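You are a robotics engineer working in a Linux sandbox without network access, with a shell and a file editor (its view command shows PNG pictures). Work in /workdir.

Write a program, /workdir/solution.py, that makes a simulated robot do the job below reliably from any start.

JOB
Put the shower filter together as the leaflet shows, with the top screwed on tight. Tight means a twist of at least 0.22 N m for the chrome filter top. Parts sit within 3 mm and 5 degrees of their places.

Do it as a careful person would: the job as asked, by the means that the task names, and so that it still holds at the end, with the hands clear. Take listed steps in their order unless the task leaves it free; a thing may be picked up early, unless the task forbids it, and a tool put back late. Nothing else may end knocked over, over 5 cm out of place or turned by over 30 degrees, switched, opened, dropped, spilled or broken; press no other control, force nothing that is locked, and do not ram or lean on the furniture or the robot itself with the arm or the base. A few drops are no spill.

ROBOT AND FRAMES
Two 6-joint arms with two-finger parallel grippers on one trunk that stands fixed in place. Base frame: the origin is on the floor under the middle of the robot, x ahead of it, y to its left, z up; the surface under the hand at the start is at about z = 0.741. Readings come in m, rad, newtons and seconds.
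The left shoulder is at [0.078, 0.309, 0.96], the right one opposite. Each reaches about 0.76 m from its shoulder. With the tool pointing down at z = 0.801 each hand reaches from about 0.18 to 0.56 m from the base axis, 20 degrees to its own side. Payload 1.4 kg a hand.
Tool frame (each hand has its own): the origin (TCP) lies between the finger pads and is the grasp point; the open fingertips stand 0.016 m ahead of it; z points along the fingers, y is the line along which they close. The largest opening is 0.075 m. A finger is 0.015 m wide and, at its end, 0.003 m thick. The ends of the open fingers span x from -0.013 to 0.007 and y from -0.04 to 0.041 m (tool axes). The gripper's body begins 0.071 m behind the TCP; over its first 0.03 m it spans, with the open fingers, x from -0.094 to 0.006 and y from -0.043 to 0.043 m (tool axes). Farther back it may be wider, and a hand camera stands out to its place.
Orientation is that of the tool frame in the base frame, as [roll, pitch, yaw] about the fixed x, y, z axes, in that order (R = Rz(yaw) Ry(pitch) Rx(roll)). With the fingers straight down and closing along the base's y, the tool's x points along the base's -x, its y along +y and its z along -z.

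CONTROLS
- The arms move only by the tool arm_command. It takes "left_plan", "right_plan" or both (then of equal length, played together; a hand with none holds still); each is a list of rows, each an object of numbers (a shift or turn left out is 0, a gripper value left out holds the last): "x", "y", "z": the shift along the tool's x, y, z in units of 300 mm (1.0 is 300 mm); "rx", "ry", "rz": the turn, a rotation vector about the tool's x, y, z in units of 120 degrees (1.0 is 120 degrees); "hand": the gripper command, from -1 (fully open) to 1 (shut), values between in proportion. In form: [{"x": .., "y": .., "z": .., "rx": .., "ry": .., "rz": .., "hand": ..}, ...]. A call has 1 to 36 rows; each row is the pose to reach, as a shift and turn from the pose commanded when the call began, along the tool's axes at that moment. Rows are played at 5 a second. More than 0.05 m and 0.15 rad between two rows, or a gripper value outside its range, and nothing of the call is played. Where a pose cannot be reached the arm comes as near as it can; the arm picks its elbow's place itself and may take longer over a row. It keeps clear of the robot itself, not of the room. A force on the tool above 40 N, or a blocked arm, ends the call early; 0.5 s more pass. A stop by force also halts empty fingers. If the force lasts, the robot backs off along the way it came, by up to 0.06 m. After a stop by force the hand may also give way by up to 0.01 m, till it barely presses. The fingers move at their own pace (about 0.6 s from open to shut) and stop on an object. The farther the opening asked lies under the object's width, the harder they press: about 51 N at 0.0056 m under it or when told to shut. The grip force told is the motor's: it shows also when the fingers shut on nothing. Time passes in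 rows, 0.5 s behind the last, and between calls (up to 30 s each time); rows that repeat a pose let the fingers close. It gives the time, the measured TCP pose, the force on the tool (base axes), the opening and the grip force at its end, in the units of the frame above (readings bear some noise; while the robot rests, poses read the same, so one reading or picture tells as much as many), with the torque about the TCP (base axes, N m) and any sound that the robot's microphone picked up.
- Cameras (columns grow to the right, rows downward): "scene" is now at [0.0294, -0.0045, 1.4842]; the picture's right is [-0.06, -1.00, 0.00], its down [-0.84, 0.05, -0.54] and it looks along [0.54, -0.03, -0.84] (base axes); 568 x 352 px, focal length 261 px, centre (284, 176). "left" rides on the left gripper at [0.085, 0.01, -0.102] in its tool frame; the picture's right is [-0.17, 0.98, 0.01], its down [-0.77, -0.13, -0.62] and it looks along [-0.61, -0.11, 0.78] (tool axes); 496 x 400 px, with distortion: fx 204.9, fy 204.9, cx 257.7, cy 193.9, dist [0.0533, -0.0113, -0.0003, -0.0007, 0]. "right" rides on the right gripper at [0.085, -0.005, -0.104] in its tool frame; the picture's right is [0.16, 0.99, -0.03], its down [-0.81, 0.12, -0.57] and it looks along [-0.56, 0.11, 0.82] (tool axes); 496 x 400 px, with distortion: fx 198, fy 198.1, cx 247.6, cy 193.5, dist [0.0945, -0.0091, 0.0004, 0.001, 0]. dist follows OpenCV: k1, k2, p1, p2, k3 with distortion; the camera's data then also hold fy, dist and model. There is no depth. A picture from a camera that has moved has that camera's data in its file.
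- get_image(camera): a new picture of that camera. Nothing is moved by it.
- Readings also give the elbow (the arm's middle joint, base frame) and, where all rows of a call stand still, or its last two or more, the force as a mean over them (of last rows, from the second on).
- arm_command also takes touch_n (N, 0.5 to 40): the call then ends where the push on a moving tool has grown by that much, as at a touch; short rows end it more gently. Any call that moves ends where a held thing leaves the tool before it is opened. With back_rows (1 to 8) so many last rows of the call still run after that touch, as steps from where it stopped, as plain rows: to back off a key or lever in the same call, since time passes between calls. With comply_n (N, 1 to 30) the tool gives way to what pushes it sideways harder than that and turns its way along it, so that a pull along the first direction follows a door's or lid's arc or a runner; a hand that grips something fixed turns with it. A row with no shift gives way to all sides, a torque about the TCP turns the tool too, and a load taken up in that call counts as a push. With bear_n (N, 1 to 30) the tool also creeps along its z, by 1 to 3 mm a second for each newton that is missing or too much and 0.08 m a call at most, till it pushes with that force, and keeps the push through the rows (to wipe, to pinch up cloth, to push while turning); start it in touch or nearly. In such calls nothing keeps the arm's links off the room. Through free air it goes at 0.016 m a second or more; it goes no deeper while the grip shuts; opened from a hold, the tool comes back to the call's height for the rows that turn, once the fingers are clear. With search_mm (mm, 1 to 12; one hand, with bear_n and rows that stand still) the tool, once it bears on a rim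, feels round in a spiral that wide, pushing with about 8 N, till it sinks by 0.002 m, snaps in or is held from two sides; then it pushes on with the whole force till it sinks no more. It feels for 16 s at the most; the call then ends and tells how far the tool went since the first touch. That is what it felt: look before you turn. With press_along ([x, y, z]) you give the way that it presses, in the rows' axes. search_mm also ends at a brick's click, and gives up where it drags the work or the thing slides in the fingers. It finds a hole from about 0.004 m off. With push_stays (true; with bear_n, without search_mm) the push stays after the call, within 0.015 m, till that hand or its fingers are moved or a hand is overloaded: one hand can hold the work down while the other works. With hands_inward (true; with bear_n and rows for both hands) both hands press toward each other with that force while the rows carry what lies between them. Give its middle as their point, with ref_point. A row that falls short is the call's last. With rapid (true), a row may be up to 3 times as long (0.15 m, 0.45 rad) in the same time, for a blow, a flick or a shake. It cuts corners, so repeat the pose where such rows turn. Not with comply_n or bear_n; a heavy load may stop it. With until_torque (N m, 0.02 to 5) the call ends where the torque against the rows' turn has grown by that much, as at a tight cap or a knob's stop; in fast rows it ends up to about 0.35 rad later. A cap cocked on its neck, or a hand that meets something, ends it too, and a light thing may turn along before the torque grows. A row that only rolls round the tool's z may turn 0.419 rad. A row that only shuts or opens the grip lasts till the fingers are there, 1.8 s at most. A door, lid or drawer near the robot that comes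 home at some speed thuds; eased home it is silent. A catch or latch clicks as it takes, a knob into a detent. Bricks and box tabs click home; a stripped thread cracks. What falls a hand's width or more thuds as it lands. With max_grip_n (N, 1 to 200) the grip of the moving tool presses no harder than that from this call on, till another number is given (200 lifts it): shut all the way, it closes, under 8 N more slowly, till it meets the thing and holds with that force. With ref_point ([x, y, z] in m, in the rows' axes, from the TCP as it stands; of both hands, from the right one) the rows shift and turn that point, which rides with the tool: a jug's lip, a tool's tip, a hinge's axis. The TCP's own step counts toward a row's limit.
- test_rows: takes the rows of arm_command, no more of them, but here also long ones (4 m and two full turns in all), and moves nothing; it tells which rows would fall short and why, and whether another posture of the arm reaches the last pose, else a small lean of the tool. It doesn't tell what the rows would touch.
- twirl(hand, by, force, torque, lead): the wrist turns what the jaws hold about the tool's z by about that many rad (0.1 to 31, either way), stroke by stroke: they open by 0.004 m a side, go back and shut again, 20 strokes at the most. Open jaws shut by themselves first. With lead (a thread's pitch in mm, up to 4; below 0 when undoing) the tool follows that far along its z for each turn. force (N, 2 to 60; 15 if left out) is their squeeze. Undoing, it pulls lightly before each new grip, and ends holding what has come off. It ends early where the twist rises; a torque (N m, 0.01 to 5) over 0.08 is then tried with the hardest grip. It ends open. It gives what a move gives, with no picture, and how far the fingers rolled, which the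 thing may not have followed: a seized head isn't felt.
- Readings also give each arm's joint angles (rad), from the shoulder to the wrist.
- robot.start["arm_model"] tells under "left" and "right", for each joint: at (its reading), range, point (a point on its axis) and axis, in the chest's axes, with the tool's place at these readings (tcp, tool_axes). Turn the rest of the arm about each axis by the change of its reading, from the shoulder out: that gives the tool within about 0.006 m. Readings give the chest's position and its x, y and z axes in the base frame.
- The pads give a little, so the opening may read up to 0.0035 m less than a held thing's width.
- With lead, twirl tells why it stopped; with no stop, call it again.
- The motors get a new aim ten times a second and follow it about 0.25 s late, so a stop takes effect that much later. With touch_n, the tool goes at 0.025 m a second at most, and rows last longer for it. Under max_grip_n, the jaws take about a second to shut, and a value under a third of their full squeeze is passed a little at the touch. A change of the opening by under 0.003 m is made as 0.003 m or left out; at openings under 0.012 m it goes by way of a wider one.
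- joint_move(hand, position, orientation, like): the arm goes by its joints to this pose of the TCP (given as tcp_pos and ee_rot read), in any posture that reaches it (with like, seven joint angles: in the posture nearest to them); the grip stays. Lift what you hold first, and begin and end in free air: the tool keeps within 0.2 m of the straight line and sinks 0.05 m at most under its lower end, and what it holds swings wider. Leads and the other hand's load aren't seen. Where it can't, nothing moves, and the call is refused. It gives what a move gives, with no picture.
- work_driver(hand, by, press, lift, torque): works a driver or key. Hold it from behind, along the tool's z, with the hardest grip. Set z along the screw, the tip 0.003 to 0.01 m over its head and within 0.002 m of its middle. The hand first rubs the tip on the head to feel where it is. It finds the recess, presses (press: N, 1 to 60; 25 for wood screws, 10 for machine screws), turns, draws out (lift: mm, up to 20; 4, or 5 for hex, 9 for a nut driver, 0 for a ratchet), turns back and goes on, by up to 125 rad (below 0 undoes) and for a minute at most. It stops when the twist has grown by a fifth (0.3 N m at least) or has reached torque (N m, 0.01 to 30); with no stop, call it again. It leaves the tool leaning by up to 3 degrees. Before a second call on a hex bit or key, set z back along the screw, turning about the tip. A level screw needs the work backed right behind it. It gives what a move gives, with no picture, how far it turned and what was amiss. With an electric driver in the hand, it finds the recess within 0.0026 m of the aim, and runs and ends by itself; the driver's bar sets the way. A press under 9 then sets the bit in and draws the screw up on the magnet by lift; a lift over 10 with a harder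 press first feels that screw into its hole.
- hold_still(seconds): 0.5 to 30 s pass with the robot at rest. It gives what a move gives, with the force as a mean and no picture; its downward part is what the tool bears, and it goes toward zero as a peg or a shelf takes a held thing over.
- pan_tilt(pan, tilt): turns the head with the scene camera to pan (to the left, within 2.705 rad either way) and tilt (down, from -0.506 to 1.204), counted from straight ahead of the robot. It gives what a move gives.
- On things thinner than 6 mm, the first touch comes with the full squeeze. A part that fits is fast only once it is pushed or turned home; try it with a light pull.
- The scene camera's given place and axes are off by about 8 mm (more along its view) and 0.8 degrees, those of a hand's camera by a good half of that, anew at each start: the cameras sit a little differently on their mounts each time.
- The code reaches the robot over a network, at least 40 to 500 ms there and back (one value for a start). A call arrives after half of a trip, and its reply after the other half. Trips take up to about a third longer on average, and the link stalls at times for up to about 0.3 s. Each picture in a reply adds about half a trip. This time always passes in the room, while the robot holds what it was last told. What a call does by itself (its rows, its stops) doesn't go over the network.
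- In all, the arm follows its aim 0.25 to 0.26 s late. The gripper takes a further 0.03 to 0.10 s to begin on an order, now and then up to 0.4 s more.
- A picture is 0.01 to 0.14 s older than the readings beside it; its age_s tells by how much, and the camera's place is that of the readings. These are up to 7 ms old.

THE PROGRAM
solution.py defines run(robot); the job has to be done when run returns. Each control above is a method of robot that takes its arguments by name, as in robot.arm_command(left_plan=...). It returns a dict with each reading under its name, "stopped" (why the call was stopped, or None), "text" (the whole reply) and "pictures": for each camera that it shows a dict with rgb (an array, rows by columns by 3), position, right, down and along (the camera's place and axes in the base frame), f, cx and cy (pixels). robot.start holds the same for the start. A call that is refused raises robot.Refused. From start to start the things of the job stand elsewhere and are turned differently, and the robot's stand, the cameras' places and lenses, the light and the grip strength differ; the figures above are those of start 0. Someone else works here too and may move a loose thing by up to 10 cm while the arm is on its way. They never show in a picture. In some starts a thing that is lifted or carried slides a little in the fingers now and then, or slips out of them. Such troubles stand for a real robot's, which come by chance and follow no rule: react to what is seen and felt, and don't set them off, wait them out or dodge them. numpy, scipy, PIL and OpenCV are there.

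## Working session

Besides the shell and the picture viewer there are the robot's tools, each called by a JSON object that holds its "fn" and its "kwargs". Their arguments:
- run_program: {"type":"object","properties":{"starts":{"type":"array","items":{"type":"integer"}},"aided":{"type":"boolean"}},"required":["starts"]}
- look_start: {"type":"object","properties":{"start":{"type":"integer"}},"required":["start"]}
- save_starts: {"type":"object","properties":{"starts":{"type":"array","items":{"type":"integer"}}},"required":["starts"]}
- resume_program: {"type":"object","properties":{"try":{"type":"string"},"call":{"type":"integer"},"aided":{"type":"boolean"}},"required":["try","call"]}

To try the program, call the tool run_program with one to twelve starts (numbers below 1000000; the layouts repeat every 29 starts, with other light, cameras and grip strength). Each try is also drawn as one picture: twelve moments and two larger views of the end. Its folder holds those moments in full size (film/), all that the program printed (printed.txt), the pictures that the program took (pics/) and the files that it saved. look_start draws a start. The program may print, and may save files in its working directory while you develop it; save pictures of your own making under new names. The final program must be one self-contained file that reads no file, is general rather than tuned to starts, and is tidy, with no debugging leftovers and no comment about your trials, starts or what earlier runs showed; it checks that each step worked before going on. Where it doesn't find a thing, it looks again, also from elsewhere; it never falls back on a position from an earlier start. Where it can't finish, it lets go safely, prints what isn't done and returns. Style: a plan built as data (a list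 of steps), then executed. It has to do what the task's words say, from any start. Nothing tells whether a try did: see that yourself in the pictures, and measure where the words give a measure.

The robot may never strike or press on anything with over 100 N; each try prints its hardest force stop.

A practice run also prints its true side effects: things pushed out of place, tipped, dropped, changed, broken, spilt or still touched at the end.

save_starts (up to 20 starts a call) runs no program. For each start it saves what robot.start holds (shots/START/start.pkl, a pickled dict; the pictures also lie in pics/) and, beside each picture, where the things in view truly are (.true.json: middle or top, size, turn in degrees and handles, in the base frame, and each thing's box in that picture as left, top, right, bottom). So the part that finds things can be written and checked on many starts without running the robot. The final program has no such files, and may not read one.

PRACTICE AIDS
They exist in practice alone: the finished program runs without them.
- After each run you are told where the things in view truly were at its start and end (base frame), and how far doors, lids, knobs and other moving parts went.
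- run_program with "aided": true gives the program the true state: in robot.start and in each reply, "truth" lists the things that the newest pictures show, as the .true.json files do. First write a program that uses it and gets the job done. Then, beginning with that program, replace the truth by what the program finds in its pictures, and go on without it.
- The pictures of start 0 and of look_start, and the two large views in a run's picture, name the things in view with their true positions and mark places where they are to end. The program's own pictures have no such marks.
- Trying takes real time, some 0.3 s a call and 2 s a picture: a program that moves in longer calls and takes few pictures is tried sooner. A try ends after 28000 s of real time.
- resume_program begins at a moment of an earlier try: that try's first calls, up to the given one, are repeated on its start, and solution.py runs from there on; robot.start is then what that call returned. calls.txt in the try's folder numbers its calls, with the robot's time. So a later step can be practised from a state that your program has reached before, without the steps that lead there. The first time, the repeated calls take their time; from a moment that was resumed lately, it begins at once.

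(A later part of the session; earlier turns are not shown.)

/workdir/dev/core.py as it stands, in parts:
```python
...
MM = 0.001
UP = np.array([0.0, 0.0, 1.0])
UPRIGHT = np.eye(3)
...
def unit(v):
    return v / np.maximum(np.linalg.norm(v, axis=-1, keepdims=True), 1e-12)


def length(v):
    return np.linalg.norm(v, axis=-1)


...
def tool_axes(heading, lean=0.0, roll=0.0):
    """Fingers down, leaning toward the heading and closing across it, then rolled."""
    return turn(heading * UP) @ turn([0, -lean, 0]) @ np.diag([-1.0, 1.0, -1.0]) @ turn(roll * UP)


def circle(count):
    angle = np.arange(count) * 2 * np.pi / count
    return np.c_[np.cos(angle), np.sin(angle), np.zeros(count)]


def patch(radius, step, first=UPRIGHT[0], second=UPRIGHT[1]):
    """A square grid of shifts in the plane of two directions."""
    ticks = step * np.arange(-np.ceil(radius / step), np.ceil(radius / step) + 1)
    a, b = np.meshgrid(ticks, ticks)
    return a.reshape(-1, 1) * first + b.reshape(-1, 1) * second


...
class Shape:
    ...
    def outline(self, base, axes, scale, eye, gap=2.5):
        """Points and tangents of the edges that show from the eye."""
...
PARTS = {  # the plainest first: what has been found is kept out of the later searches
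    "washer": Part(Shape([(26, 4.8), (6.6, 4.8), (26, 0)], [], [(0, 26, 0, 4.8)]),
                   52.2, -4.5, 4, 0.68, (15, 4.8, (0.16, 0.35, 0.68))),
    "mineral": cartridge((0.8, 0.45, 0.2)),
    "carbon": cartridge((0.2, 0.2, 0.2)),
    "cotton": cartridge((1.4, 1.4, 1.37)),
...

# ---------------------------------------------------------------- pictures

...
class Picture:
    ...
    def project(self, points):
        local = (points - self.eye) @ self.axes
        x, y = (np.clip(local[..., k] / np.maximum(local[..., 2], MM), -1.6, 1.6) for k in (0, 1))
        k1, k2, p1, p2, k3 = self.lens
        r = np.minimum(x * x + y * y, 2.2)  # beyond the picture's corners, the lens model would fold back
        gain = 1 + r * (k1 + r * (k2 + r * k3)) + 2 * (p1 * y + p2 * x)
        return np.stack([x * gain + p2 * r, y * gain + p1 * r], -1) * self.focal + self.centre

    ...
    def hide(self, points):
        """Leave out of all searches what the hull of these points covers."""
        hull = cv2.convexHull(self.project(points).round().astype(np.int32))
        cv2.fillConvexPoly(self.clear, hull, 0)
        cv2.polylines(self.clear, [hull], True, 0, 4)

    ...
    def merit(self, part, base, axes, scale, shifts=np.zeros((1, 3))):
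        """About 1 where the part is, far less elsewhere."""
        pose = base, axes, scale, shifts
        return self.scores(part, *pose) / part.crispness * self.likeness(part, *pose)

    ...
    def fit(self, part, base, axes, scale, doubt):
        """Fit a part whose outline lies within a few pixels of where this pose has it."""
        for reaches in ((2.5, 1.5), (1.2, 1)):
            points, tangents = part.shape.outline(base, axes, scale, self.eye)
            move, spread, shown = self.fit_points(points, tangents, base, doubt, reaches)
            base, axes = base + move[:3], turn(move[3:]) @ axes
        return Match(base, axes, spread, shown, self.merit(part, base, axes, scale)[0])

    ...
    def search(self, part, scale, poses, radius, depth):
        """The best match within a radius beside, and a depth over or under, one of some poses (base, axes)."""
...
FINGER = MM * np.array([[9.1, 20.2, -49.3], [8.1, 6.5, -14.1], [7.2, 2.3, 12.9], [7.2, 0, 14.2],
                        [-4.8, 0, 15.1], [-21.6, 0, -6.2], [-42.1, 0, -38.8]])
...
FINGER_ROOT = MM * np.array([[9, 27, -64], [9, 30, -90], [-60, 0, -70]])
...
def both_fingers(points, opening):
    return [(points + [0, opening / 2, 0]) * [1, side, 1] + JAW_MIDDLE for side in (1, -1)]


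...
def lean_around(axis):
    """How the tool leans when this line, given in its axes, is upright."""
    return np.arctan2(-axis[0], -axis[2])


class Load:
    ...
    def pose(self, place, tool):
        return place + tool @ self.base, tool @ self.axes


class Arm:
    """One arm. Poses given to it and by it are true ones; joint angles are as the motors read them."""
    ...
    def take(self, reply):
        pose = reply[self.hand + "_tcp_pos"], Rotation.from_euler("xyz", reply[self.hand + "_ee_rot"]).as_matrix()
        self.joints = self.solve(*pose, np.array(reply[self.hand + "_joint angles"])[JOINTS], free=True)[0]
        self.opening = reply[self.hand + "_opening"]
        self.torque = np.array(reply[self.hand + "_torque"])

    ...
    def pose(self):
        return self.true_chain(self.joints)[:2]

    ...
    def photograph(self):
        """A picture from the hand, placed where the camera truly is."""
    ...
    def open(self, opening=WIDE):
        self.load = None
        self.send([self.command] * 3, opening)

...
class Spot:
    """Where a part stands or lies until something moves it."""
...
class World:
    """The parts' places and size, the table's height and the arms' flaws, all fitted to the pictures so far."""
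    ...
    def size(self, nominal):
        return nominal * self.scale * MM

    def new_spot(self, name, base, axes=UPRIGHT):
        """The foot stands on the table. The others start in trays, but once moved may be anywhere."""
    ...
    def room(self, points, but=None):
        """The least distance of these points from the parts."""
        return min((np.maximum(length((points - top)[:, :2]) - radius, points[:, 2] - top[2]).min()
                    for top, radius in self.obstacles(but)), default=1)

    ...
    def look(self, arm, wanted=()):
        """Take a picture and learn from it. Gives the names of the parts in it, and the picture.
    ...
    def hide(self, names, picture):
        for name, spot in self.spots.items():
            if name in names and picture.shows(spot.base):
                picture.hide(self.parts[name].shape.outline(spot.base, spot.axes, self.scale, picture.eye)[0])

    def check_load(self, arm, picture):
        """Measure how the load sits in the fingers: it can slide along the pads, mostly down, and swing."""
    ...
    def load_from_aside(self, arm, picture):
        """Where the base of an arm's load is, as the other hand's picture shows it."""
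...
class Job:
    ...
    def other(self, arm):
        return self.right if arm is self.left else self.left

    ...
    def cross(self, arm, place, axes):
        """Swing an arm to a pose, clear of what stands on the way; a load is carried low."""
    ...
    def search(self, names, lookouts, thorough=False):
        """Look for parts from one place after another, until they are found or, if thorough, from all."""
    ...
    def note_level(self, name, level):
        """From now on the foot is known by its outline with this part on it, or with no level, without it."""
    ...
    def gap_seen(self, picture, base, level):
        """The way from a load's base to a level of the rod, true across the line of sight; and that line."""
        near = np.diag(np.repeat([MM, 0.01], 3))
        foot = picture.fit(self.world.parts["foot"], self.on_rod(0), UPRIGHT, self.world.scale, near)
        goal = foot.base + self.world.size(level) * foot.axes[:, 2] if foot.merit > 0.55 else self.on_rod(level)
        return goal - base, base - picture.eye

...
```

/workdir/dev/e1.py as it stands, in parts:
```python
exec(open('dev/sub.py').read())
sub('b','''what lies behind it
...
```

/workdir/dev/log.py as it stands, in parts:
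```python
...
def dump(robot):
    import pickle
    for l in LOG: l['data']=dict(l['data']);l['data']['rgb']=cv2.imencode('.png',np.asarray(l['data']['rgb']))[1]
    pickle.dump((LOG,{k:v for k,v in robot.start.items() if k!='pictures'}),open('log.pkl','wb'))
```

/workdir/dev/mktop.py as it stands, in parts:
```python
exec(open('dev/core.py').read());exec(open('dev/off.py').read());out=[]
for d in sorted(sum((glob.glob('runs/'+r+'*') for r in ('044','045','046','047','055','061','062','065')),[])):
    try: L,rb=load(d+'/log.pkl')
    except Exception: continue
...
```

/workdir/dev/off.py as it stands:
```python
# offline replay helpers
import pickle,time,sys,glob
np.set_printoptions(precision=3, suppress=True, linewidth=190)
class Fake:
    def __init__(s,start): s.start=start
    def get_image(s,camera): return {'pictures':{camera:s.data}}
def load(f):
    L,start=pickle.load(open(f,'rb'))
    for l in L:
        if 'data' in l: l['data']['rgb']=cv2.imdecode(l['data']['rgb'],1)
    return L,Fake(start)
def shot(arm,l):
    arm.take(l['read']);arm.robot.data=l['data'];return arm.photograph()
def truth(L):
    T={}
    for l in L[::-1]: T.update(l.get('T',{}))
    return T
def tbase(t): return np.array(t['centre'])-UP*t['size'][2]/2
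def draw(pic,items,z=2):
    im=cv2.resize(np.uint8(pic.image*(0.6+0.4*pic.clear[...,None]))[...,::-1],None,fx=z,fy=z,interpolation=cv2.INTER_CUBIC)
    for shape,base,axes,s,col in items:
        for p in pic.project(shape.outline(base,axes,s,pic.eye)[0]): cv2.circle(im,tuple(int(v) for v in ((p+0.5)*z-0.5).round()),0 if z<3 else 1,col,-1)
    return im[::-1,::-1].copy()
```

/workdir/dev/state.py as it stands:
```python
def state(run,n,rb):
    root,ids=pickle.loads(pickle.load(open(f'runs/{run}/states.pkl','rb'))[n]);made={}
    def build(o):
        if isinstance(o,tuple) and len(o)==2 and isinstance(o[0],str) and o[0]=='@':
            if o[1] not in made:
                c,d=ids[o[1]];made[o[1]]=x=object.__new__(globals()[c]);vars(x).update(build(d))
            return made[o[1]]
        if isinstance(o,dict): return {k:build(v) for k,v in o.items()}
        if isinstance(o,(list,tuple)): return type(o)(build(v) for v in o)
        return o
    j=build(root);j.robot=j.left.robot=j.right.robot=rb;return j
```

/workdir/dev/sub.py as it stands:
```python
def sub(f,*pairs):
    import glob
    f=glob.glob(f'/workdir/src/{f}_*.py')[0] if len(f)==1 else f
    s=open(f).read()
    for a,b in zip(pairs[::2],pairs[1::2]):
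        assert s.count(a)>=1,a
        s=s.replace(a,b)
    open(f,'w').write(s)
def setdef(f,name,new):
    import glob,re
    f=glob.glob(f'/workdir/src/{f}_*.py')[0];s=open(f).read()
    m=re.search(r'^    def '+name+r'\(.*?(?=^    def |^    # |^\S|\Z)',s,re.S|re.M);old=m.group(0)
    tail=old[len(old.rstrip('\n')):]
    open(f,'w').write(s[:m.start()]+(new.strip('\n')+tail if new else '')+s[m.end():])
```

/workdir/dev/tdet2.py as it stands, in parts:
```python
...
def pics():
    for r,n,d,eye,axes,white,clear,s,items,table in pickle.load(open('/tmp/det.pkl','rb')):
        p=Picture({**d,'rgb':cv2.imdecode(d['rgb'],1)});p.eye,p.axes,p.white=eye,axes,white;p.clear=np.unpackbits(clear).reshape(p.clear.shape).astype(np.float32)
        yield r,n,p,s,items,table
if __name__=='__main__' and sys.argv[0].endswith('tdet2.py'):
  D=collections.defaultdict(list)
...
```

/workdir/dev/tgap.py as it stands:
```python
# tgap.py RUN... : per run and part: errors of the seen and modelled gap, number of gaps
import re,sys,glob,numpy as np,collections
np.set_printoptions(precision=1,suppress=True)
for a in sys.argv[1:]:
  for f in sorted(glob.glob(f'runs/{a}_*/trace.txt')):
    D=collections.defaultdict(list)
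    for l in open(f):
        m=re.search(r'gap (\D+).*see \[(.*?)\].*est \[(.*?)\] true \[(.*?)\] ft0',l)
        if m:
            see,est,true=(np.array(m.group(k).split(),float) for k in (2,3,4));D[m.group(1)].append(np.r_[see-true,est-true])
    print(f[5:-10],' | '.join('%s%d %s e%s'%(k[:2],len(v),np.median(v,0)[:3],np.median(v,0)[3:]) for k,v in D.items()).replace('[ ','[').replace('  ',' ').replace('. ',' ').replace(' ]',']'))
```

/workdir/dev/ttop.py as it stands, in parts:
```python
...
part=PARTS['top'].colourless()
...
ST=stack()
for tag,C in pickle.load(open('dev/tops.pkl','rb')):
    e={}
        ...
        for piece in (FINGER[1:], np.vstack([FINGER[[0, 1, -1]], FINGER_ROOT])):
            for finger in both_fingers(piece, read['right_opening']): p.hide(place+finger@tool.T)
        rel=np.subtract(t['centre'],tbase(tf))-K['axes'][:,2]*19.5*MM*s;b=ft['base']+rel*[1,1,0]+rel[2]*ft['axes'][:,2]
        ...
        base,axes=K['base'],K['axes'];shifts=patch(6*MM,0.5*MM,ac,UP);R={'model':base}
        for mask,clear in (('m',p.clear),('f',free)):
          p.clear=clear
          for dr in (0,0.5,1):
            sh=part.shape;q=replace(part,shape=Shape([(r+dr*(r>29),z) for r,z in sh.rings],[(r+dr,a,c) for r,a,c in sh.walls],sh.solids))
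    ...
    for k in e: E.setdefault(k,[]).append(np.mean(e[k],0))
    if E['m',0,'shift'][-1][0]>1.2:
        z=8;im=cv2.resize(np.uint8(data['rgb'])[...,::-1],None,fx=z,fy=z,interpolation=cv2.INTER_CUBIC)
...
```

View /workdir/view/a.png

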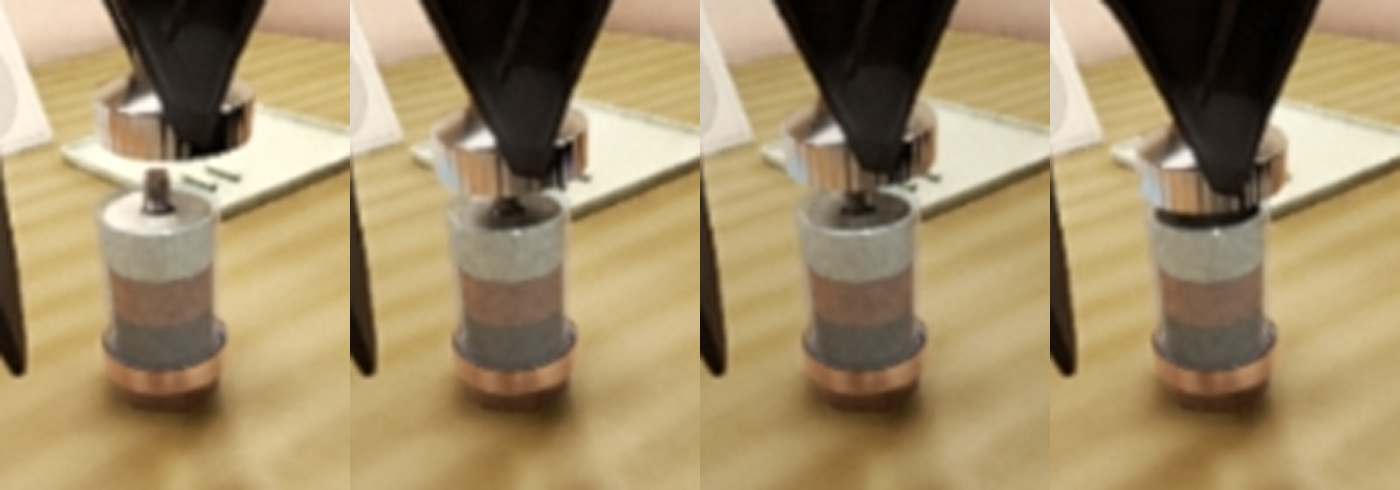

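```bash
cd /workdir && export OMP_NUM_THREADS=1 && python3 - <<'E'
exec(open('dev/sub.py').read())
sub('dev/ttop.py',"for mask,clear in (('m',p.clear),('f',free)):","fing=p.clear.copy();p.hide(ST.shape.outline(ft['base'],UPRIGHT,s,p.eye)[0])\n        for mask,clear in (('m',p.clear),('f',fing)):",
"for dr in (0,0.5,1):","for dr in (0,0.5):","    if E['m',0,'shift'][-1][0]>1.2:","    print(tag,np.array([v[-1][0] for v in E.values()]),'ac',ac[:2],'stack tilt',round(ft['axes'][:,2]@ac*100,2),'top tilt',round(axes[:,2]@ac*20,2))\n    if abs(E['m',0,'shift'][-1][0])>1.0:")
E
python3 dev/ttop.py;  python3 dev/tgap.py 061 062 065 | sed 's/ .*| to/ to/'
```

```text
047_start10 [1.44 1.18 0.61 1.31 0.5  1.18 0.53 1.31 0.5 ] ac [0.77 0.64] stack tilt 0.93 top tilt 0.0
047_start11 [ 1.07 -0.17 -0.66 -0.41 -0.63 -0.29 -0.58 -0.42 -0.55] ac [0.77 0.64] stack tilt 2.17 top tilt -0.23
047_start12 [-1.18 -1.18 -0.41 -1.18 -0.45 -1.18 -0.35 -1.05 -0.35] ac [0.78 0.62] stack tilt 2.73 top tilt -0.03
047_start13 [ 0.87 -0.13 -0.56 -0.38 -0.59 -0.13 -0.73 -0.5  -0.66] ac [0.75 0.66] stack tilt 2.16 top tilt -0.03
047_start14 [1.47 0.83 0.18 0.19 0.07 0.71 0.21 0.2  0.13] ac [0.78 0.62] stack tilt 0.59 top tilt -0.02
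047_start15 [-0.06  0.19  0.06  0.06  0.07  0.19  0.24  0.2   0.23] ac [0.77 0.64] stack tilt 1.92 top tilt -0.15
047_start16 [0.03 0.67 0.78 0.54 0.48 0.8  0.76 0.54 0.6 ] ac [0.76 0.65] stack tilt 0.89 top tilt -0.11
047_start17 [-1.21 -1.21 -0.9  -1.21 -0.92 -1.21 -0.84 -1.21 -0.86] ac [0.78 0.63] stack tilt 1.88 top tilt -0.03
055_start1018 [-0.34 -0.2  -0.28 -0.2  -0.41 -0.2  -0.32 -0.45 -0.4 ] ac [0.77 0.64] stack tilt 0.76 top tilt 0.01
055_start1027 [-0.69 -0.04 -0.21 -0.17 -0.18 -0.04 -0.14  0.09 -0.13] ac [0.75 0.66] stack tilt 0.11 top tilt -0.07
055_start1041 [ 0.72 -0.52 -1.08 -0.39 -0.45 -0.52 -1.01 -0.52 -0.44] ac [0.76 0.65] stack tilt 0.45 top tilt -0.23
055_start1043 [-0.58 -0.07 -0.4   0.06 -0.37  0.06 -0.08 -0.07 -0.03] ac [0.77 0.64] stack tilt -0.02 top tilt 0.03
061_start2030 [-0.49  0.64  0.37  0.52  0.4   0.52  0.54  0.64  0.41] ac [0.77 0.63] stack tilt 1.31 top tilt -0.1
061_start2037 [0.12 0.36 0.36 0.24 0.31 0.36 0.51 0.36 0.43] ac [0.75 0.66] stack tilt 2.78 top tilt 0.01
061_start2045 [-0.6  -0.47 -0.34 -0.22 -0.28 -0.47 -0.27 -0.22 -0.24] ac [0.75 0.66] stack tilt 2.11 top tilt 0.04
061_start2058 [-1.85 -1.22 -1.04 -1.22 -0.86 -0.97 -0.59 -1.1  -0.62] ac [0.77 0.64] stack tilt 1.95 top tilt -0.09
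062_start3001 [2.32 0.83 0.51 0.83 0.53 0.71 0.58 0.71 0.54] ac [0.77 0.64] stack tilt 0.51 top tilt 0.03
062_start3002 [ 0.52  0.39  0.19  0.27 -0.04  0.52  0.27  0.27  0.09] ac [0.79 0.61] stack tilt 2.91 top tilt -0.09
062_start3004 [-1.51 -0.14 -0.09 -0.64 -0.19  0.11 -0.11 -0.52 -0.21] ac [0.76 0.64] stack tilt 1.4 top tilt -0.12
062_start3006 [0.03 0.28 0.26 0.15 0.02 0.28 0.34 0.28 0.09] ac [0.79 0.62] stack tilt 2.46 top tilt -0.16
062_start3008 [1.11 0.24 0.07 0.74 0.43 0.36 0.19 0.86 0.47] ac [0.78 0.63] stack tilt 0.74 top tilt 0.05
062_start3009 [0.58 0.58 0.31 0.33 0.21 0.46 0.33 0.46 0.24] ac [0.75 0.66] stack tilt 1.58 top tilt 0.14
062_start3011 [-0.02 -0.28 -0.14 -0.28 -0.08 -0.02 -0.03  0.36  0.22] ac [0.77 0.64] stack tilt -0.42 top tilt -0.03
062_start3012 [-1.26 -0.25 -0.32  0.01 -0.1  -0.12 -0.21  0.13  0.  ] ac [0.78 0.63] stack tilt 1.62 top tilt -0.33
065_start3029 [1.16 0.29 0.23 0.29 0.05 0.41 0.24 0.29 0.08] ac [0.76 0.65] stack tilt 1.06 top tilt 0.11
model 25 mean [ 0.07 -0.19] sd [1.04 1.17] min [-1.85 -2.67] max [2.32 1.71]
('m', 0, 'shift') 25 mean [ 0.02 -1.09] sd [0.62 0.74] min [-1.22 -2.93] max [1.18 0.3 ]
('m', 0, 'fit') 25 mean [-0.1  -1.04] sd [0.49 0.72] min [-1.08 -3.18] max [0.78 0.19]
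('m', 0.5, 'shift') 25 mean [-0.03 -0.92] sd [0.61 0.77] min [-1.22 -2.43] max [1.31 0.63]
('m', 0.5, 'fit') 25 mean [-0.1  -0.85] sd [0.41 0.67] min [-0.92 -2.51] max [0.53 0.28]
('f', 0, 'shift') 25 mean [ 0.06 -1.06] sd [0.59 0.79] min [-1.21 -3.3 ] max [1.18 0.51]
('f', 0, 'fit') 25 mean [-0.02 -0.84] sd [0.47 0.8 ] min [-1.01 -3.4 ] max [0.76 0.56]
('f', 0.5, 'shift') 25 mean [ 0.03 -0.87] sd [0.61 0.81] min [-1.21 -2.93] max [1.31 0.76]
('f', 0.5, 'fit') 25 mean [-0.02 -0.63] sd [0.41 0.81] min [-0.86 -2.99] max [0.6  0.97]
061_start2030 to5 [1.5 1.3 -0.1] e[1.2 -0.4 -0.7]
061_start2037 to6 [0.3 1.5 -0.8] e[0.9 -0.2 -0]
061_start2045 to5 [0.5 0.3 -0.5] e[0.6 -0.9 -0.2]
061_start2058 to4 [0.5 0.9 0.6] e[0.1 -0.8 0.3]
062_start3001 to5 [1.3 0.8 -1] e[2.7 1.1 -1.4]
062_start3002 to7 [0.7 2.4 -0.1] e[1.9 1.3 -0.5]
062_start3004 to5 [1.1 0.3 -2.3] e[0.8 0.3 -2]
062_start3006 to6 [1.4 1.8 0.4] e[1.9 0.7 -1.4]
062_start3008 to5 [-0.6 1.6 -0.5] e[1.4 0.6 -1.7]
062_start3009 to4 [0.4 1.1 -0.4] e[1  0.7 -0.5]
062_start3011 to8 [-0.1 1.1 0.6] e[1.4 -0  0.4]
062_start3012 to8 [0.9 0.6 -0.2] e[1.1 -0.9 0.1]
065_start3024 
065_start3029 to4 [0.2 1.6 -0.4] e[1.8 0.8 -1.2]
```

```bash
cd /workdir && export OMP_NUM_THREADS=1 && cat > dev/ttop2.py <<'E'
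exec(open('dev/ttop.py').read().split('for tag,C')[0])
for tag,C in pickle.load(open('dev/tops.pkl','rb')):
    e={}
    for data,ft,ld,t,tf,K,read,n in C:
        if tf['tilt']: continue
        p=Picture(data);p.eye,p.axes,p.white=ft['eye'],ft['cam'],ft['white'];s=ft['scale']
        tool=K['axes']@ld[2].T;place=K['base']-tool@ld[1];free=p.clear.copy()
        for piece in (FINGER[1:], np.vstack([FINGER[[0, 1, -1]], FINGER_ROOT])):
            for finger in both_fingers(piece, read['right_opening']): p.hide(place+finger@tool.T)
        rel=np.subtract(t['centre'],tbase(tf))-K['axes'][:,2]*19.5*MM*s
        p.hide(ST.shape.outline(ft['base'],UPRIGHT,s,p.eye)[0]);hid=p.clear.copy()
        base,axes=K['base'],K['axes'];ac=unit(np.cross(UP,base-p.eye));shifts=patch(6*MM,0.5*MM,ac,UP)
        x=base+shifts[(p.merit(part,base,axes,s,shifts)-35*length(shifts)).argmax()]
        y=p.fit(part,x,axes,s,np.diag(np.repeat([0.002,0.005],3))).base
        p.clear=free
        G={'track':ft['base']+rel[2]*ft['axes'][:,2],'base':ft['base']+rel[2]*UP}
        for a,b in ((1,0.01),(2,0.03)):
            m=p.fit(ST,ft['base'],UPRIGHT,s,np.diag(np.repeat([a*MM,b],3)));G[a,b]=m.base+rel[2]*m.axes[:,2]
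        for k,g in G.items():
            for kk,v in (('shift',x),('fit',y)): e.setdefault((k,kk),[]).append((v-g-rel)@ac*1000)
    for k in e: E.setdefault(k,[]).append(np.mean(e[k],0))
    if tag[-4:] in('3002','2037','3006','3029'):
        z=8;im=cv2.resize(np.uint8(data['rgb'])[...,::-1],None,fx=z,fy=z,interpolation=cv2.INTER_CUBIC)
        for px,col in ((ft['px'],(0,255,0)),(p.project(part.shape.outline(y,axes,s,p.eye)[0]),(0,0,255))):
            for q in px: cv2.circle(im,tuple(int(v) for v in ((q+0.5)*z-0.5).round()),1,col,-1)
        u,v=(p.project(base-0.035*UP)*z).astype(int);T.append(im[v-350:v+350,u-200:u+200][::-1,::-1])
for n,e in E.items(): e=np.array(e);print(n,len(e),'mean %.2f sd %.2f min %.2f max %.2f'%(e.mean(0),e.std(0),e.min(0),e.max(0)))
cv2.imwrite('view/a.png',np.hstack(T[-4:]))
E
python3 dev/ttop2.py
```

```text
('track', 'shift') 25 mean 0.02 sd 0.62 min -1.22 max 1.19
('track', 'fit') 25 mean -0.11 sd 0.50 min -1.11 max 0.77
('base', 'shift') 25 mean 1.35 sd 0.69 min -0.14 max 2.83
('base', 'fit') 25 mean 1.22 sd 0.74 min -0.72 max 2.82
((1, 0.01), 'shift') 25 mean 0.25 sd 0.56 min -1.07 max 1.33
((1, 0.01), 'fit') 25 mean 0.12 sd 0.50 min -0.92 max 1.45
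((2, 0.03), 'shift') 25 mean 0.12 sd 0.59 min -1.16 max 1.22
((2, 0.03), 'fit') 25 mean -0.01 sd 0.49 min -1.01 max 1.22
```

View /workdir/view/a.png

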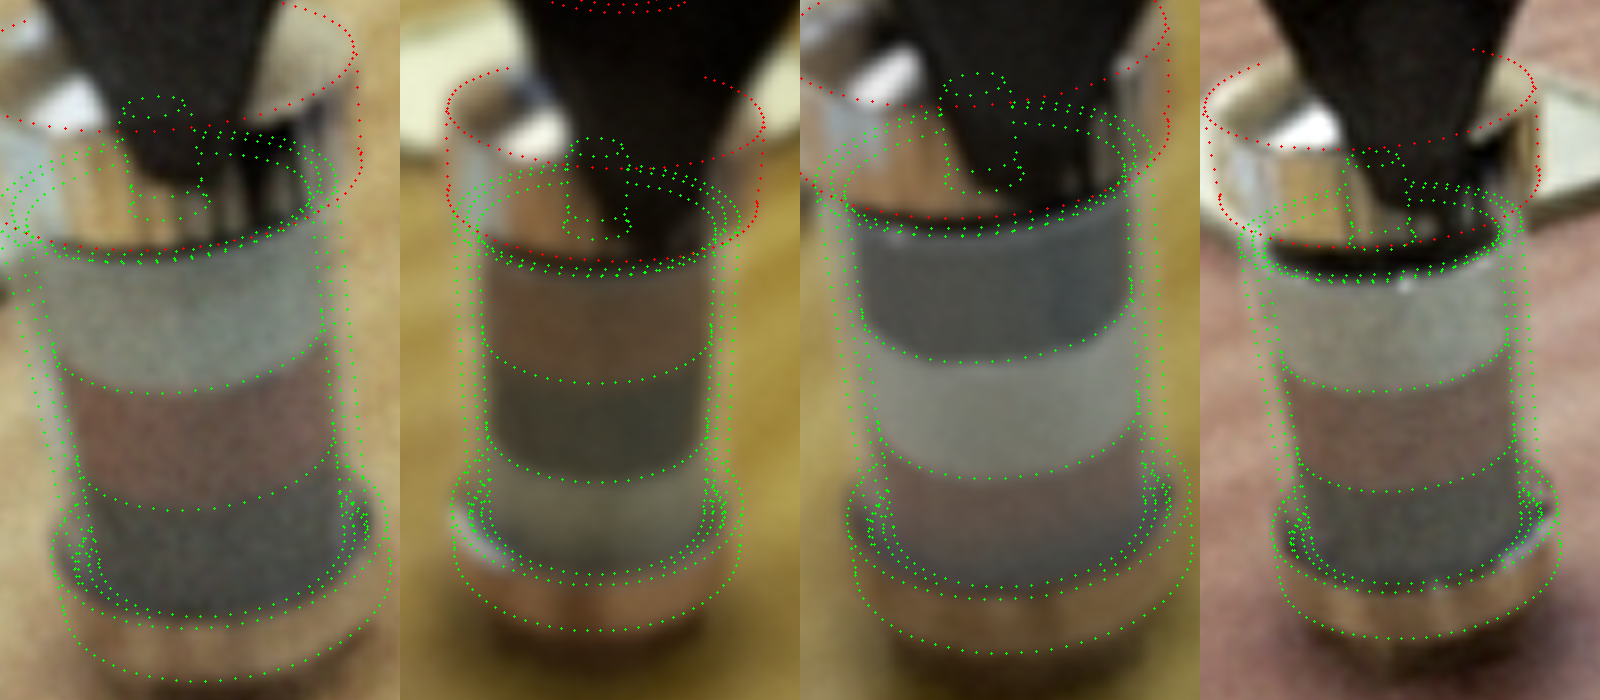

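```bash
cd /workdir && export OMP_NUM_THREADS=1 && cat > dev/mkgaps.py <<'E'
# replays the gap measurements of aided runs and keeps what gap_seen was given
exec(open('dev/core.py').read());exec(open('dev/off.py').read());import copy;out=[]
class Rb(Fake):
    def get_image(s,camera): return {'pictures':{camera:s.pics[camera]}}
for d in sorted(sum((glob.glob('runs/'+r+'*') for r in sys.argv[2:]),[])):
    L,rb=load(d+'/log.pkl');rb=Rb(rb.start);keys=sorted(pickle.load(open(d+'/states.pkl','rb')));cur=None
    for k,l in zip(L,L[1:]):
        if not('load' in k and k['cam']!=l['cam']!='scene' and l['n']==k['n']+1 and k['load'][0]!='foot'): continue
        name=k['load'][0];st=max(x for x in keys if x<k['n'])
        if st!=cur: cur=st;j=state(d[5:],st,rb);cnt=0;j.world.parts=dict(PARTS);j.levels and j.note_level('washer',j.levels['washer'])
        cnt+=1
        if cnt>4 or 'foot' not in j.world.spots: continue
        arm=getattr(j,k['cam']);arm.load=ld=object.__new__(Load);ld.name,ld.base,ld.axes=k['load'];ld.width=0
        ld.squash=k['fits'][0]['scale']/j.world.scale if name=='washer' else 1;j.world.spots.pop(name,None)
        for a in j.arms: a.take(k['read'])
        rb.pics={k['cam']:k['data'],l['cam']:l['data']};w=j.world;rec=[]
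        for a,x in ((arm,k),(j.other(arm),l)):
            seen,p=w.look(a);rec.append(dict(data={**x['data'],'rgb':cv2.imencode('.png',x['data']['rgb'])[1]},eye=p.eye,axes=p.axes,white=p.white,clear=np.packbits(p.clear>0),spot=w.spots['foot'].base,load=ld.pose(*arm.pose()),scale=w.scale))
        t,tf=l['T'].get(name),l['T']['foot']
        if {name,'foot'}<=l['seen']|k['seen'] and not tf['tilt']:
            rel=np.subtract(t['centre'],tbase(tf))-rec[1]['load'][1][:,2]*PARTS[name].shape.height/2*MM*w.scale
            out.append(dict(tag=d[5:],n=k['n'],name=name,levels=dict(j.levels),rec=rec,rel=rel,side=arm.side))
pickle.dump(out,open(sys.argv[1],'wb'));print(len(out))
E
(time python3 dev/mkgaps.py dev/gaps1.pkl 055 061 065 > /tmp/g1 2>&1 &  python3 dev/mkgaps.py dev/gaps2.pkl 062; wait); tail -5 /tmp/g1
```

```text
Traceback (most recent call last):
  File "/workdir/dev/mkgaps.py", line 10, in <module>
    if st!=cur: cur=st;j=state(d[5:],st,rb);cnt=0;j.world.parts=dict(PARTS);j.levels and j.note_level('washer',j.levels['washer'])
                         ^^^^^
NameError: name 'state' is not defined
real	0m1.161s
user	0m0.909s
sys	0m0.139s
Traceback (most recent call last):
  File "/workdir/dev/mkgaps.py", line 10, in <module>
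    if st!=cur: cur=st;j=state(d[5:],st,rb);cnt=0;j.world.parts=dict(PARTS);j.levels and j.note_level('washer',j.levels['washer'])
                         ^^^^^
NameError: name 'state' is not defined
```

```bash
cd /workdir && export OMP_NUM_THREADS=1 && sed -i "s/;import copy;/;exec(open('dev\/state.py').read());/" dev/mkgaps.py && (time python3 dev/mkgaps.py dev/gaps1.pkl 055 061 065 > /tmp/g1 2>&1 &  python3 dev/mkgaps.py dev/gaps2.pkl 062; wait); tail -5 /tmp/g1
cat > dev/tgaps.py <<'E'
exec(open('dev/core.py').read());exec(open('dev/off.py').read());import collections
E=collections.defaultdict(lambda:collections.defaultdict(list))
def pic(r):
    p=Picture({**r['data'],'rgb':cv2.imdecode(r['data']['rgb'],1)});p.eye,p.axes,p.white=r['eye'],r['axes'],r['white'];p.clear=np.float32(np.unpackbits(r['clear']).reshape(p.clear.shape));return p
def cases():
  for g in sum((pickle.load(open(f'dev/gaps{i}.pkl','rb')) for i in (1,2)),[]):
    j=object.__new__(Job);w=j.world=World(());j.levels=g['levels'];w.scale=g['rec'][1]['scale']
    if j.levels: j.note_level('washer',j.levels['washer'])
    yield g,j,w
def report():
  for k,v in sorted(E.items(),key=str):
    M=np.array([np.mean(x) for x in v.values()]);A=np.concatenate(list(v.values()));print(k,len(M),'mean %.2f sd %.2f all rms %.2f max %.2f'%(M.mean(),M.std(),np.sqrt((A**2).mean()),abs(A).max()))
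class A: pass
if __name__=='__main__':
  for g,j,w in cases():
    for i,r in enumerate(g['rec']):
        p=pic(r);w.spots['foot']=Spot(r['spot'],UPRIGHT,0,0);base,axes=r['load'];ac=unit(np.cross(UP,base-p.eye))*g['side'];rel=g['rel']
        if i:
            a=A();a.load=A();a.load.name=g['name'];a.load.pose=lambda:(base,axes);a.pose=lambda:();c=p.clear.copy();base=w.load_from_aside(a,p)
            def err(goal): return (base-goal-rel)@ac*1000
            E[g['name'],i,'old'][g['tag']].append(err(base+j.gap_seen(p,base,rel[2]/w.size(1))[0]));p.clear=c
        def err(goal): return (base-goal-rel)@ac*1000
        for hide in (0,1)[:1+i]:
          if hide and g['name']!='shell': p.hide(PARTS[g['name']].shape.outline(base,axes,w.scale,p.eye)[0])
          for s,t in ((1,0.01),(2,0.03)):
            m=p.fit(w.parts['foot'],r['spot'],UPRIGHT,w.scale,np.diag(np.repeat([s*MM,t],3)))
            E[g['name'],i,str((hide,s,t))][g['tag']].append(err(m.base+rel[2]*m.axes[:,2] if m.merit>0.55 else r['spot']+rel[2]*UP))
  report()
E
python3 dev/tgaps.py
```

```text
187
216
real	2m3.986s
user	2m2.537s
sys	0m0.593s
Traceback (most recent call last):
  File "/workdir/dev/tgaps.py", line 21, in <module>
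    E[g['name'],i,'old'][g['tag']].append(err(base+j.gap_seen(p,base,rel[2]/w.size(1))[0]));p.clear=c
                                                   ~~~~~~~~~~^^^^^^^^^^^^^^^^^^^^^^^^^
  File "<string>", line 1308, in gap_seen
  File "<string>", line 1263, in on_rod
  File "<string>", line 1108, in spot
  File "<string>", line 1060, in search
AttributeError: 'Job' object has no attribute 'arms'
```

```bash
cd /workdir && export OMP_NUM_THREADS=1 && sed -i "s/j=object.__new__(Job);/j=object.__new__(Job);j.arms=();/" dev/tgaps.py && python3 dev/tgaps.py
```

```text
('carbon', 0, '(0, 1, 0.01)') 17 mean 0.11 sd 0.56 all rms 0.66 max 1.48
('carbon', 0, '(0, 2, 0.03)') 17 mean 0.04 sd 0.60 all rms 0.69 max 1.45
('carbon', 1, '(0, 1, 0.01)') 17 mean 0.16 sd 0.47 all rms 0.60 max 1.60
('carbon', 1, '(0, 2, 0.03)') 17 mean 0.19 sd 0.45 all rms 0.60 max 1.60
('carbon', 1, '(1, 1, 0.01)') 17 mean 0.18 sd 0.50 all rms 0.62 max 1.65
('carbon', 1, '(1, 2, 0.03)') 17 mean 0.23 sd 0.49 all rms 0.63 max 1.68
('carbon', 1, 'old') 17 mean 0.16 sd 0.47 all rms 0.60 max 1.60
('cotton', 0, '(0, 1, 0.01)') 17 mean 0.21 sd 0.45 all rms 0.57 max 1.71
('cotton', 0, '(0, 2, 0.03)') 17 mean 0.14 sd 0.48 all rms 0.58 max 1.90
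('cotton', 1, '(0, 1, 0.01)') 17 mean 0.20 sd 0.46 all rms 0.67 max 2.25
('cotton', 1, '(0, 2, 0.03)') 17 mean 0.25 sd 0.49 all rms 0.71 max 2.20
('cotton', 1, '(1, 1, 0.01)') 17 mean 0.22 sd 0.46 all rms 0.68 max 2.25
('cotton', 1, '(1, 2, 0.03)') 17 mean 0.29 sd 0.49 all rms 0.73 max 2.20
('cotton', 1, 'old') 17 mean 0.20 sd 0.46 all rms 0.67 max 2.25
('mineral', 0, '(0, 1, 0.01)') 17 mean 0.19 sd 0.52 all rms 0.63 max 1.28
('mineral', 0, '(0, 2, 0.03)') 17 mean 0.12 sd 0.59 all rms 0.67 max 1.75
('mineral', 1, '(0, 1, 0.01)') 17 mean 0.11 sd 0.40 all rms 0.58 max 2.25
('mineral', 1, '(0, 2, 0.03)') 17 mean 0.12 sd 0.44 all rms 0.63 max 2.12
('mineral', 1, '(1, 1, 0.01)') 17 mean 0.14 sd 0.40 all rms 0.59 max 2.25
('mineral', 1, '(1, 2, 0.03)') 17 mean 0.16 sd 0.45 all rms 0.64 max 2.12
('mineral', 1, 'old') 17 mean 0.11 sd 0.40 all rms 0.58 max 2.25
('shell', 0, '(0, 1, 0.01)') 16 mean -0.17 sd 0.35 all rms 0.49 max 1.07
('shell', 0, '(0, 2, 0.03)') 16 mean -0.20 sd 0.35 all rms 0.50 max 1.09
('shell', 1, '(0, 1, 0.01)') 16 mean 0.32 sd 0.66 all rms 0.87 max 2.22
('shell', 1, '(0, 2, 0.03)') 16 mean 0.37 sd 0.69 all rms 0.92 max 2.22
('shell', 1, '(1, 1, 0.01)') 16 mean 0.32 sd 0.66 all rms 0.87 max 2.22
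('shell', 1, '(1, 2, 0.03)') 16 mean 0.37 sd 0.69 all rms 0.92 max 2.22
('shell', 1, 'old') 16 mean -0.13 sd 0.63 all rms 0.83 max 2.26
('top', 0, '(0, 1, 0.01)') 17 mean -0.34 sd 0.49 all rms 0.66 max 1.48
('top', 0, '(0, 2, 0.03)') 17 mean -0.35 sd 0.49 all rms 0.67 max 1.50
('top', 1, '(0, 1, 0.01)') 17 mean -0.10 sd 0.51 all rms 0.67 max 1.64
('top', 1, '(0, 2, 0.03)') 17 mean 0.02 sd 0.51 all rms 0.68 max 1.90
('top', 1, '(1, 1, 0.01)') 17 mean -0.08 sd 0.51 all rms 0.66 max 1.64
('top', 1, '(1, 2, 0.03)') 17 mean 0.05 sd 0.51 all rms 0.67 max 1.90
('top', 1, 'old') 17 mean -1.05 sd 0.66 all rms 1.32 max 3.26
('washer', 0, '(0, 1, 0.01)') 17 mean 0.22 sd 0.38 all rms 0.64 max 1.75
('washer', 0, '(0, 2, 0.03)') 17 mean 0.08 sd 0.42 all rms 0.77 max 1.98
('washer', 1, '(0, 1, 0.01)') 17 mean -0.25 sd 0.66 all rms 0.82 max 2.02
('washer', 1, '(0, 2, 0.03)') 17 mean -0.19 sd 0.76 all rms 0.90 max 2.15
('washer', 1, '(1, 1, 0.01)') 17 mean -0.24 sd 0.66 all rms 0.82 max 2.02
('washer', 1, '(1, 2, 0.03)') 17 mean -0.19 sd 0.77 all rms 0.90 max 2.15
('washer', 1, 'old') 17 mean -0.25 sd 0.66 all rms 0.82 max 2.02
```

```bash
cd /workdir && ls runs/063_start3029/pics | grep png | tr '\n' ' ' | sed 's/.png//g; s/_right/r/g; s/_left/l/g; s/_scene/S/g' | cut -c500-; echo; sed -n '300,310p' runs/063_start3029/calls.txt
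```

```text
 309r 318l 320S 322r 325r 329r 334r 338r 339l 341r 342l 344r 345l 347r 348l 350r 351l 353r 354l 356r 357l 359r 360l 362r 363l 366r 367l 369r 370l 372r 373l 375r 376l 378r 379l 381r 382l 384r 385l 387r 388l 390r 391l 393r 394l 397r 398l 400r 401l 403r 404l 406r 407l 409r 410l 412r 413l 415r 416l 418r 419l 421r 422l 424r 425l 427r 428l 431r 432l 434r 435l 437r 438l 440r 441l 443r 444l 446r 447l 449r 450l 452r 453l 455r 456l 458r 459l 464r 474r 476r 478r 480r 483r 486r 490r 495r 498r 499l 503r 505r 508r 510S 512l 514l 516l 518l 520l 522l 527l 529l 531l 534S 536l 538l 540l 542l 544l 546l 551l 553l 555l 557S 559l 561l 563l 565l 567l 569l 574l 576l 578l 580S 582l 584l 586l 588l 590l 592l 597l 599l 601l 603S 605l 607l 609l 611l 613l 615l 620l 622l 624l 626S 628l 630l 632l 634l 636l 638l 644r 

300 536.0 s get_image
301 536.3 s get_image
302 538.8 s arm_command
303 538.9 s get_image
304 539.2 s get_image
305 541.7 s arm_command
306 541.8 s get_image
307 542.1 s get_image
308 544.6 s arm_command
309 544.6 s get_image
310 545.0 s get_image
```

```bash
cd /workdir && python3 - <<'E'
import glob,cv2,numpy as np
def g(n,box,f):
    im=cv2.imread(glob.glob(f'/workdir/runs/063_start3029/pics/{n}_*.png')[0])[box[0]:box[1],box[2]:box[3]][::-1,::-1]
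    im=cv2.resize(im,f,interpolation=cv2.INTER_CUBIC);cv2.putText(im,str(n),(4,18),0,0.6,(0,0,255),2);return im
A=[g(n,(150,340,200,300),(250,475)) for n in (339,345,351,363,394,459)]
B=[g(n,(60,310,150,310),(250,390)) for n in (329,334,338,350,362,458)]
cv2.imwrite('/workdir/view/a.png',np.vstack([np.hstack(A),np.hstack(B)]))
E
```

```text
(no output)
```

View /workdir/view/a.png

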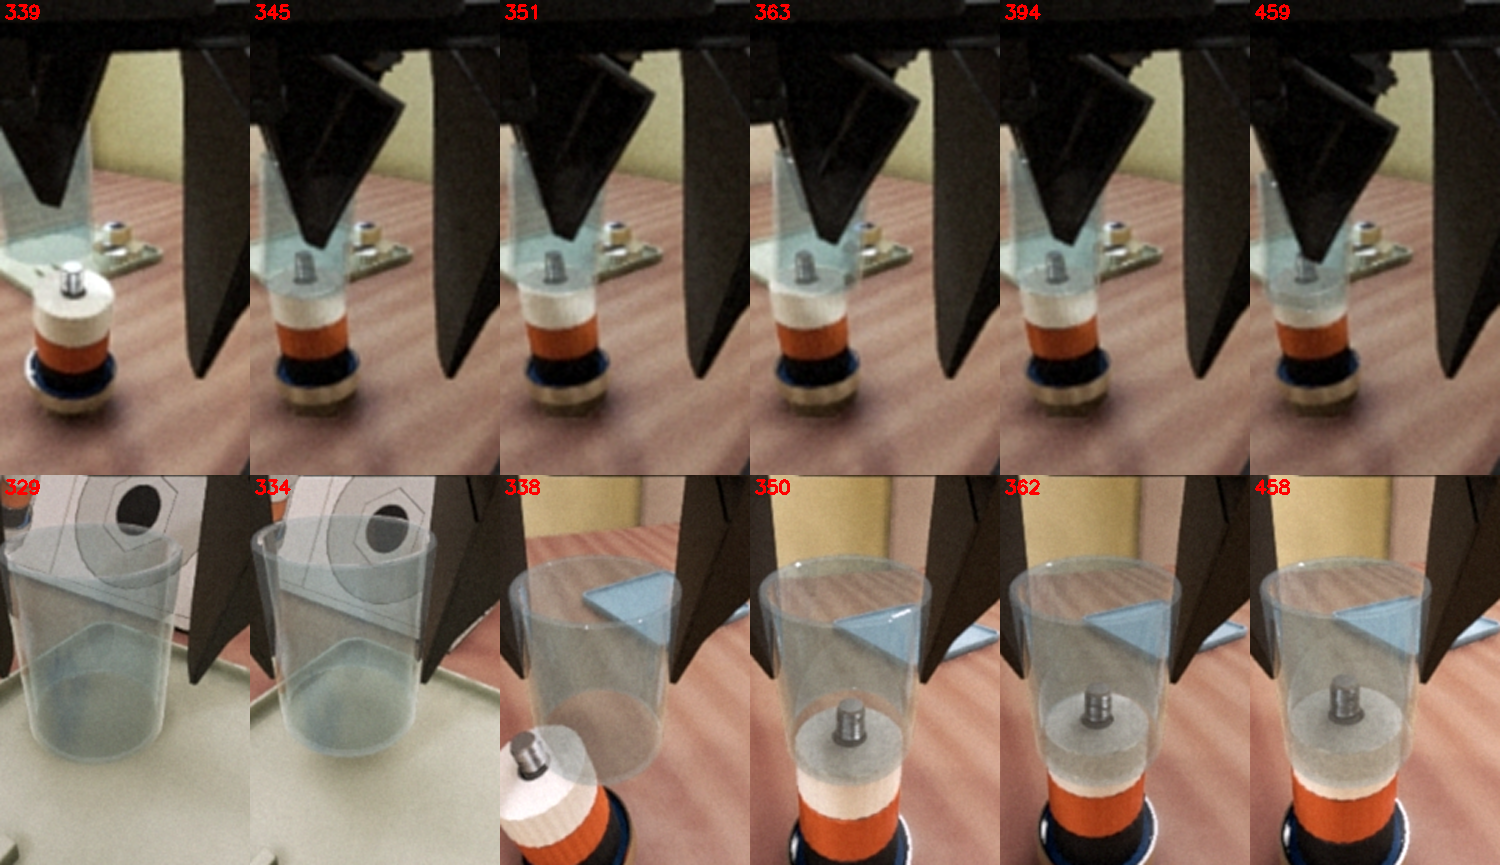

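```bash
cd /workdir && export OMP_NUM_THREADS=1 && cat dev/tslide.py; cat dev/tshells.py | head -30; cat dev/mkshell.py; cat > dev/t3029.py <<'E'
exec(open('dev/core.py').read());exec(open('dev/off.py').read());import json;np.set_printoptions(precision=1)
rb=Fake(pickle.load(open('shots/3029/start.pkl','rb')));arm=Arm(rb,'right')
def P(n,op):
    f=glob.glob(f'runs/063_start3029/pics/{n:03d}_*.png')[0];d=json.load(open(f[:-3]+'json'));d['rgb']=cv2.imread(f)[...,::-1].copy();rb.data=d;arm.opening=op;return arm.photograph()
P(7,0.0749);j=object.__new__(Job);j.arms=();w=j.world=World((arm,));w.scale=1.033
j.levels=dict(washer=20,carbon=24.8,mineral=46.1,cotton=67.4);j.note_level('washer',20)
ld=arm.load=object.__new__(Load);ld.name='shell';ld.squash=1;ld.base=MM*np.array([7.1,.6,31.5]);ld.axes=tool_axes(0,0.5).T;T=[]
_bf=Picture.best_fit
def bf(p,part,scale,leads,*a):
    m=_bf(p,part,scale,leads,*a);pl,tool=arm.pose()
    if a: print('   ',len(leads),'lead %.2f'%max(l[0] for l in leads),(max(leads,key=lambda l:l[0])[1]-pl)@tool*1000,'fit %.2f'%m.merit,(m.base-pl)@tool*1000,'lean %.2f'%lean_around(m.axes[:,2]@tool))
    return m
Picture.best_fit=bf
for n in (334,334,338,341,344,350,366,397):
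    p=P(n,0.0543);b,ax=ld.pose(*arm.pose());print(n)
    if n>334:
        m=p.search(w.parts['foot'],w.scale,[(np.r_[b[:2],0.735],UPRIGHT)],0.03,0.03);w.new_spot('foot',m.base);print('  foot',m.merit,(b-m.base)*1000,'room',w.room(b[None]))
    w.check_load(arm,p);print('  ->',ld.base*1000);w.hide(['foot'],p)
    T.append(draw(p,[(PARTS['shell'].shape,*ld.pose(*arm.pose()),w.scale,(0,0,255))],3)[350:900,560:1000])
cv2.imwrite('view/a.png',np.hstack([T[1],T[2],T[5],T[6]]))
E
python3 dev/t3029.py
```

```text
# slides of crisp loads between looks, in world axes (along the heading, up) and tool axes
exec(open('dev/core.py').read());exec(open('dev/off.py').read());np.set_printoptions(precision=1)
for d in sorted(sum((glob.glob('runs/'+r+'*') for r in sys.argv[1:]),[])):
    L,rb=load(d+'/log.pkl');A={h:Arm(rb,h) for h in('left','right')};last={}
    for l in L:
        if l['cam']=='scene': continue
        a=A[l['cam']];F=l.get('fits',[])
        if a.mount is None: shot(a,l)
        held=F and l['read'][l['cam']+'_finger_force']>2 and l['read'][l['cam']+'_opening']<0.069 and length(F[0]['base']-F[0]['eye'])<0.24
        if not held: last.pop(a,0);continue
        p=shot(a,l);f=F[0]
        if len(F)>1 and F[1]['name']==f['name'] and F[1]['merit']>f['merit']+.12: f=F[1]
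        X=p.axes@f['cam'].T;ld=Load(f['name'],0,p.eye+X@(f['base']-f['eye']),X@f['axes'],*a.pose())
        if a in last and f['name']!='shell':
            o=last[a][0];g=(-o.base)@o.axes;dv=ld.base+ld.axes@g
            if length(dv)>0.002 or abs(ld.lean-o.lean)>0.07: print(d[5:],last[a][1],l['n'],f['name'],'tool',dv[[0,2]]*1000,'along axis %.1f across %.1f'%(dv@o.axes[:,2]*1000,np.cross(dv,o.axes[:,2])[1]*1000),'swing %.0f'%np.degrees(ld.lean-o.lean),'m%d'%(f['merit']*100),'t%.0f/%d'%(np.degrees(tilt_of(f['axes'])),l['T'].get(f['name'],l['T']['foot'])['tilt']))
        last[a]=ld,l['n']
# check_load on logged shells with pretended slides
exec(open('dev/core.py').read());exec(open('dev/off.py').read());rng=np.random.default_rng(0);E=[];M=[]
_b=Picture.best_fit
def bf(s,*x):
    m=_b(s,*x);F.append(m);return m
Picture.best_fit=bf
for tag,start,first,(b,ax,s),C in pickle.load(open('dev/shells.pkl','rb')):
    a=Arm(Fake(start),C[0]['cam']);shot(a,first);w=World((a,));w.scale=s;w.room=lambda *x:1;e=[];m=[]
    for l in C[:3]:
        p=shot(a,l);S=[g for g in l['fits'] if g['name']=='stack']
        if S: h=cv2.convexHull(S[0]['px'].round().astype(np.int32));cv2.fillConvexPoly(p.clear,h,0);cv2.polylines(p.clear,[h],True,0,4)
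        for slide in (0,5,11,17):
            k=slide>0;sw=turn([0,k*rng.uniform(-.06,.06),0]);a.load=Load('shell',0,b,ax,np.zeros(3),UPRIGHT);side=np.cross([0,1,0],ax[:,2])
            a.load.base=sw@b+slide*MM*ax[:,2]+k*rng.uniform(-3,3)*MM*side;a.load.axes=sw@ax;F=[];w.check_load(a,p)
            d=(a.load.base-b)*1000;e.append((d@side,d@ax[:,2],np.degrees(a.load.lean-lean_around(ax[:,2]))));m.append([f.merit for f in F[:2]])
    E.append(e);M.append(m);e=np.array(e);bad=np.flatnonzero((abs(e[:,0])>4)|(abs(e[:,1])>6))
    if len(bad): print(tag,' '.join('p%ds%d:%.0f,%.0f,%.0fd(%d/%d)'%(i//4,i%4,*e[i],*np.multiply(m[i],100)) for i in bad)[:200])
E=np.array(E).reshape(-1,3,4,3);M=np.array(M).reshape(-1,3,4,2);np.set_printoptions(precision=2)
print('lateral p90',np.percentile(abs(E[...,0]),90,axis=0).ravel());print('stayed, no slide',np.percentile(M[:,:,0,0],[0,10,50],axis=0).T.ravel());print('stayed, slide',np.percentile(M[:,:,2:,0],[50,90,100]))
# collect the pictures of a held shell, with its logged pose
exec(open('dev/core.py').read());exec(open('dev/off.py').read());out=[]
for d in sorted(sum((glob.glob('runs/'+r+'*') for r in ('044','045','046','047')),[])):
    L,rb=load(d+'/log.pkl');first={};c=[];A={h:Arm(rb,h) for h in('left','right')}
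    for l in L:
        if l['cam']=='scene': continue
        a=A[l['cam']];F=l.get('fits',[])
        if a.mount is None: shot(a,l);first[l['cam']]=l
        held=l.get('load',[0])[0]=='shell' or F and F[0]['name']=='shell' and l['read'][l['cam']+'_finger_force']>2 and l['read'][l['cam']+'_opening']<0.069 and length(F[0]['base']-F[0]['eye'])<0.18
        if held:
            if not c:
                p=shot(a,l);f=F[0];X=p.axes@f['cam'].T;ld=Load('shell',0,p.eye+X@(f['base']-f['eye']),X@f['axes'],*a.pose());ref=ld.base,ld.axes,f['scale']
            c.append({k:l[k] for k in('n','cam','data','read','fits','T') if k in l})
    if c: out.append((d[5:],rb.start,{k:first[c[0]['cam']][k] for k in('data','read')},ref,c[:4]))
pickle.dump(out,open('dev/shells.pkl','wb'));print(len(out))Traceback (most recent call last):
  File "/workdir/dev/t3029.py", line 5, in <module>
    P(7,0.0749);j=object.__new__(Job);j.arms=();w=j.world=World((arm,));w.scale=1.033
    ~^^^^^^^^^^
  File "/workdir/dev/t3029.py", line 4, in P
    f=glob.glob(f'runs/063_start3029/pics/{n:03d}_*.png')[0];d=json.load(open(f[:-3]+'json'));d['rgb']=cv2.imread(f)[...,::-1].copy();rb.data=d;arm.opening=op;return arm.photograph()
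      ~~~~~~~~~~~~~~~~~~~~~~~~~~~~~~~~~~~~~~~~~~~~~~~~~~~^^^
IndexError: list index out of range
```

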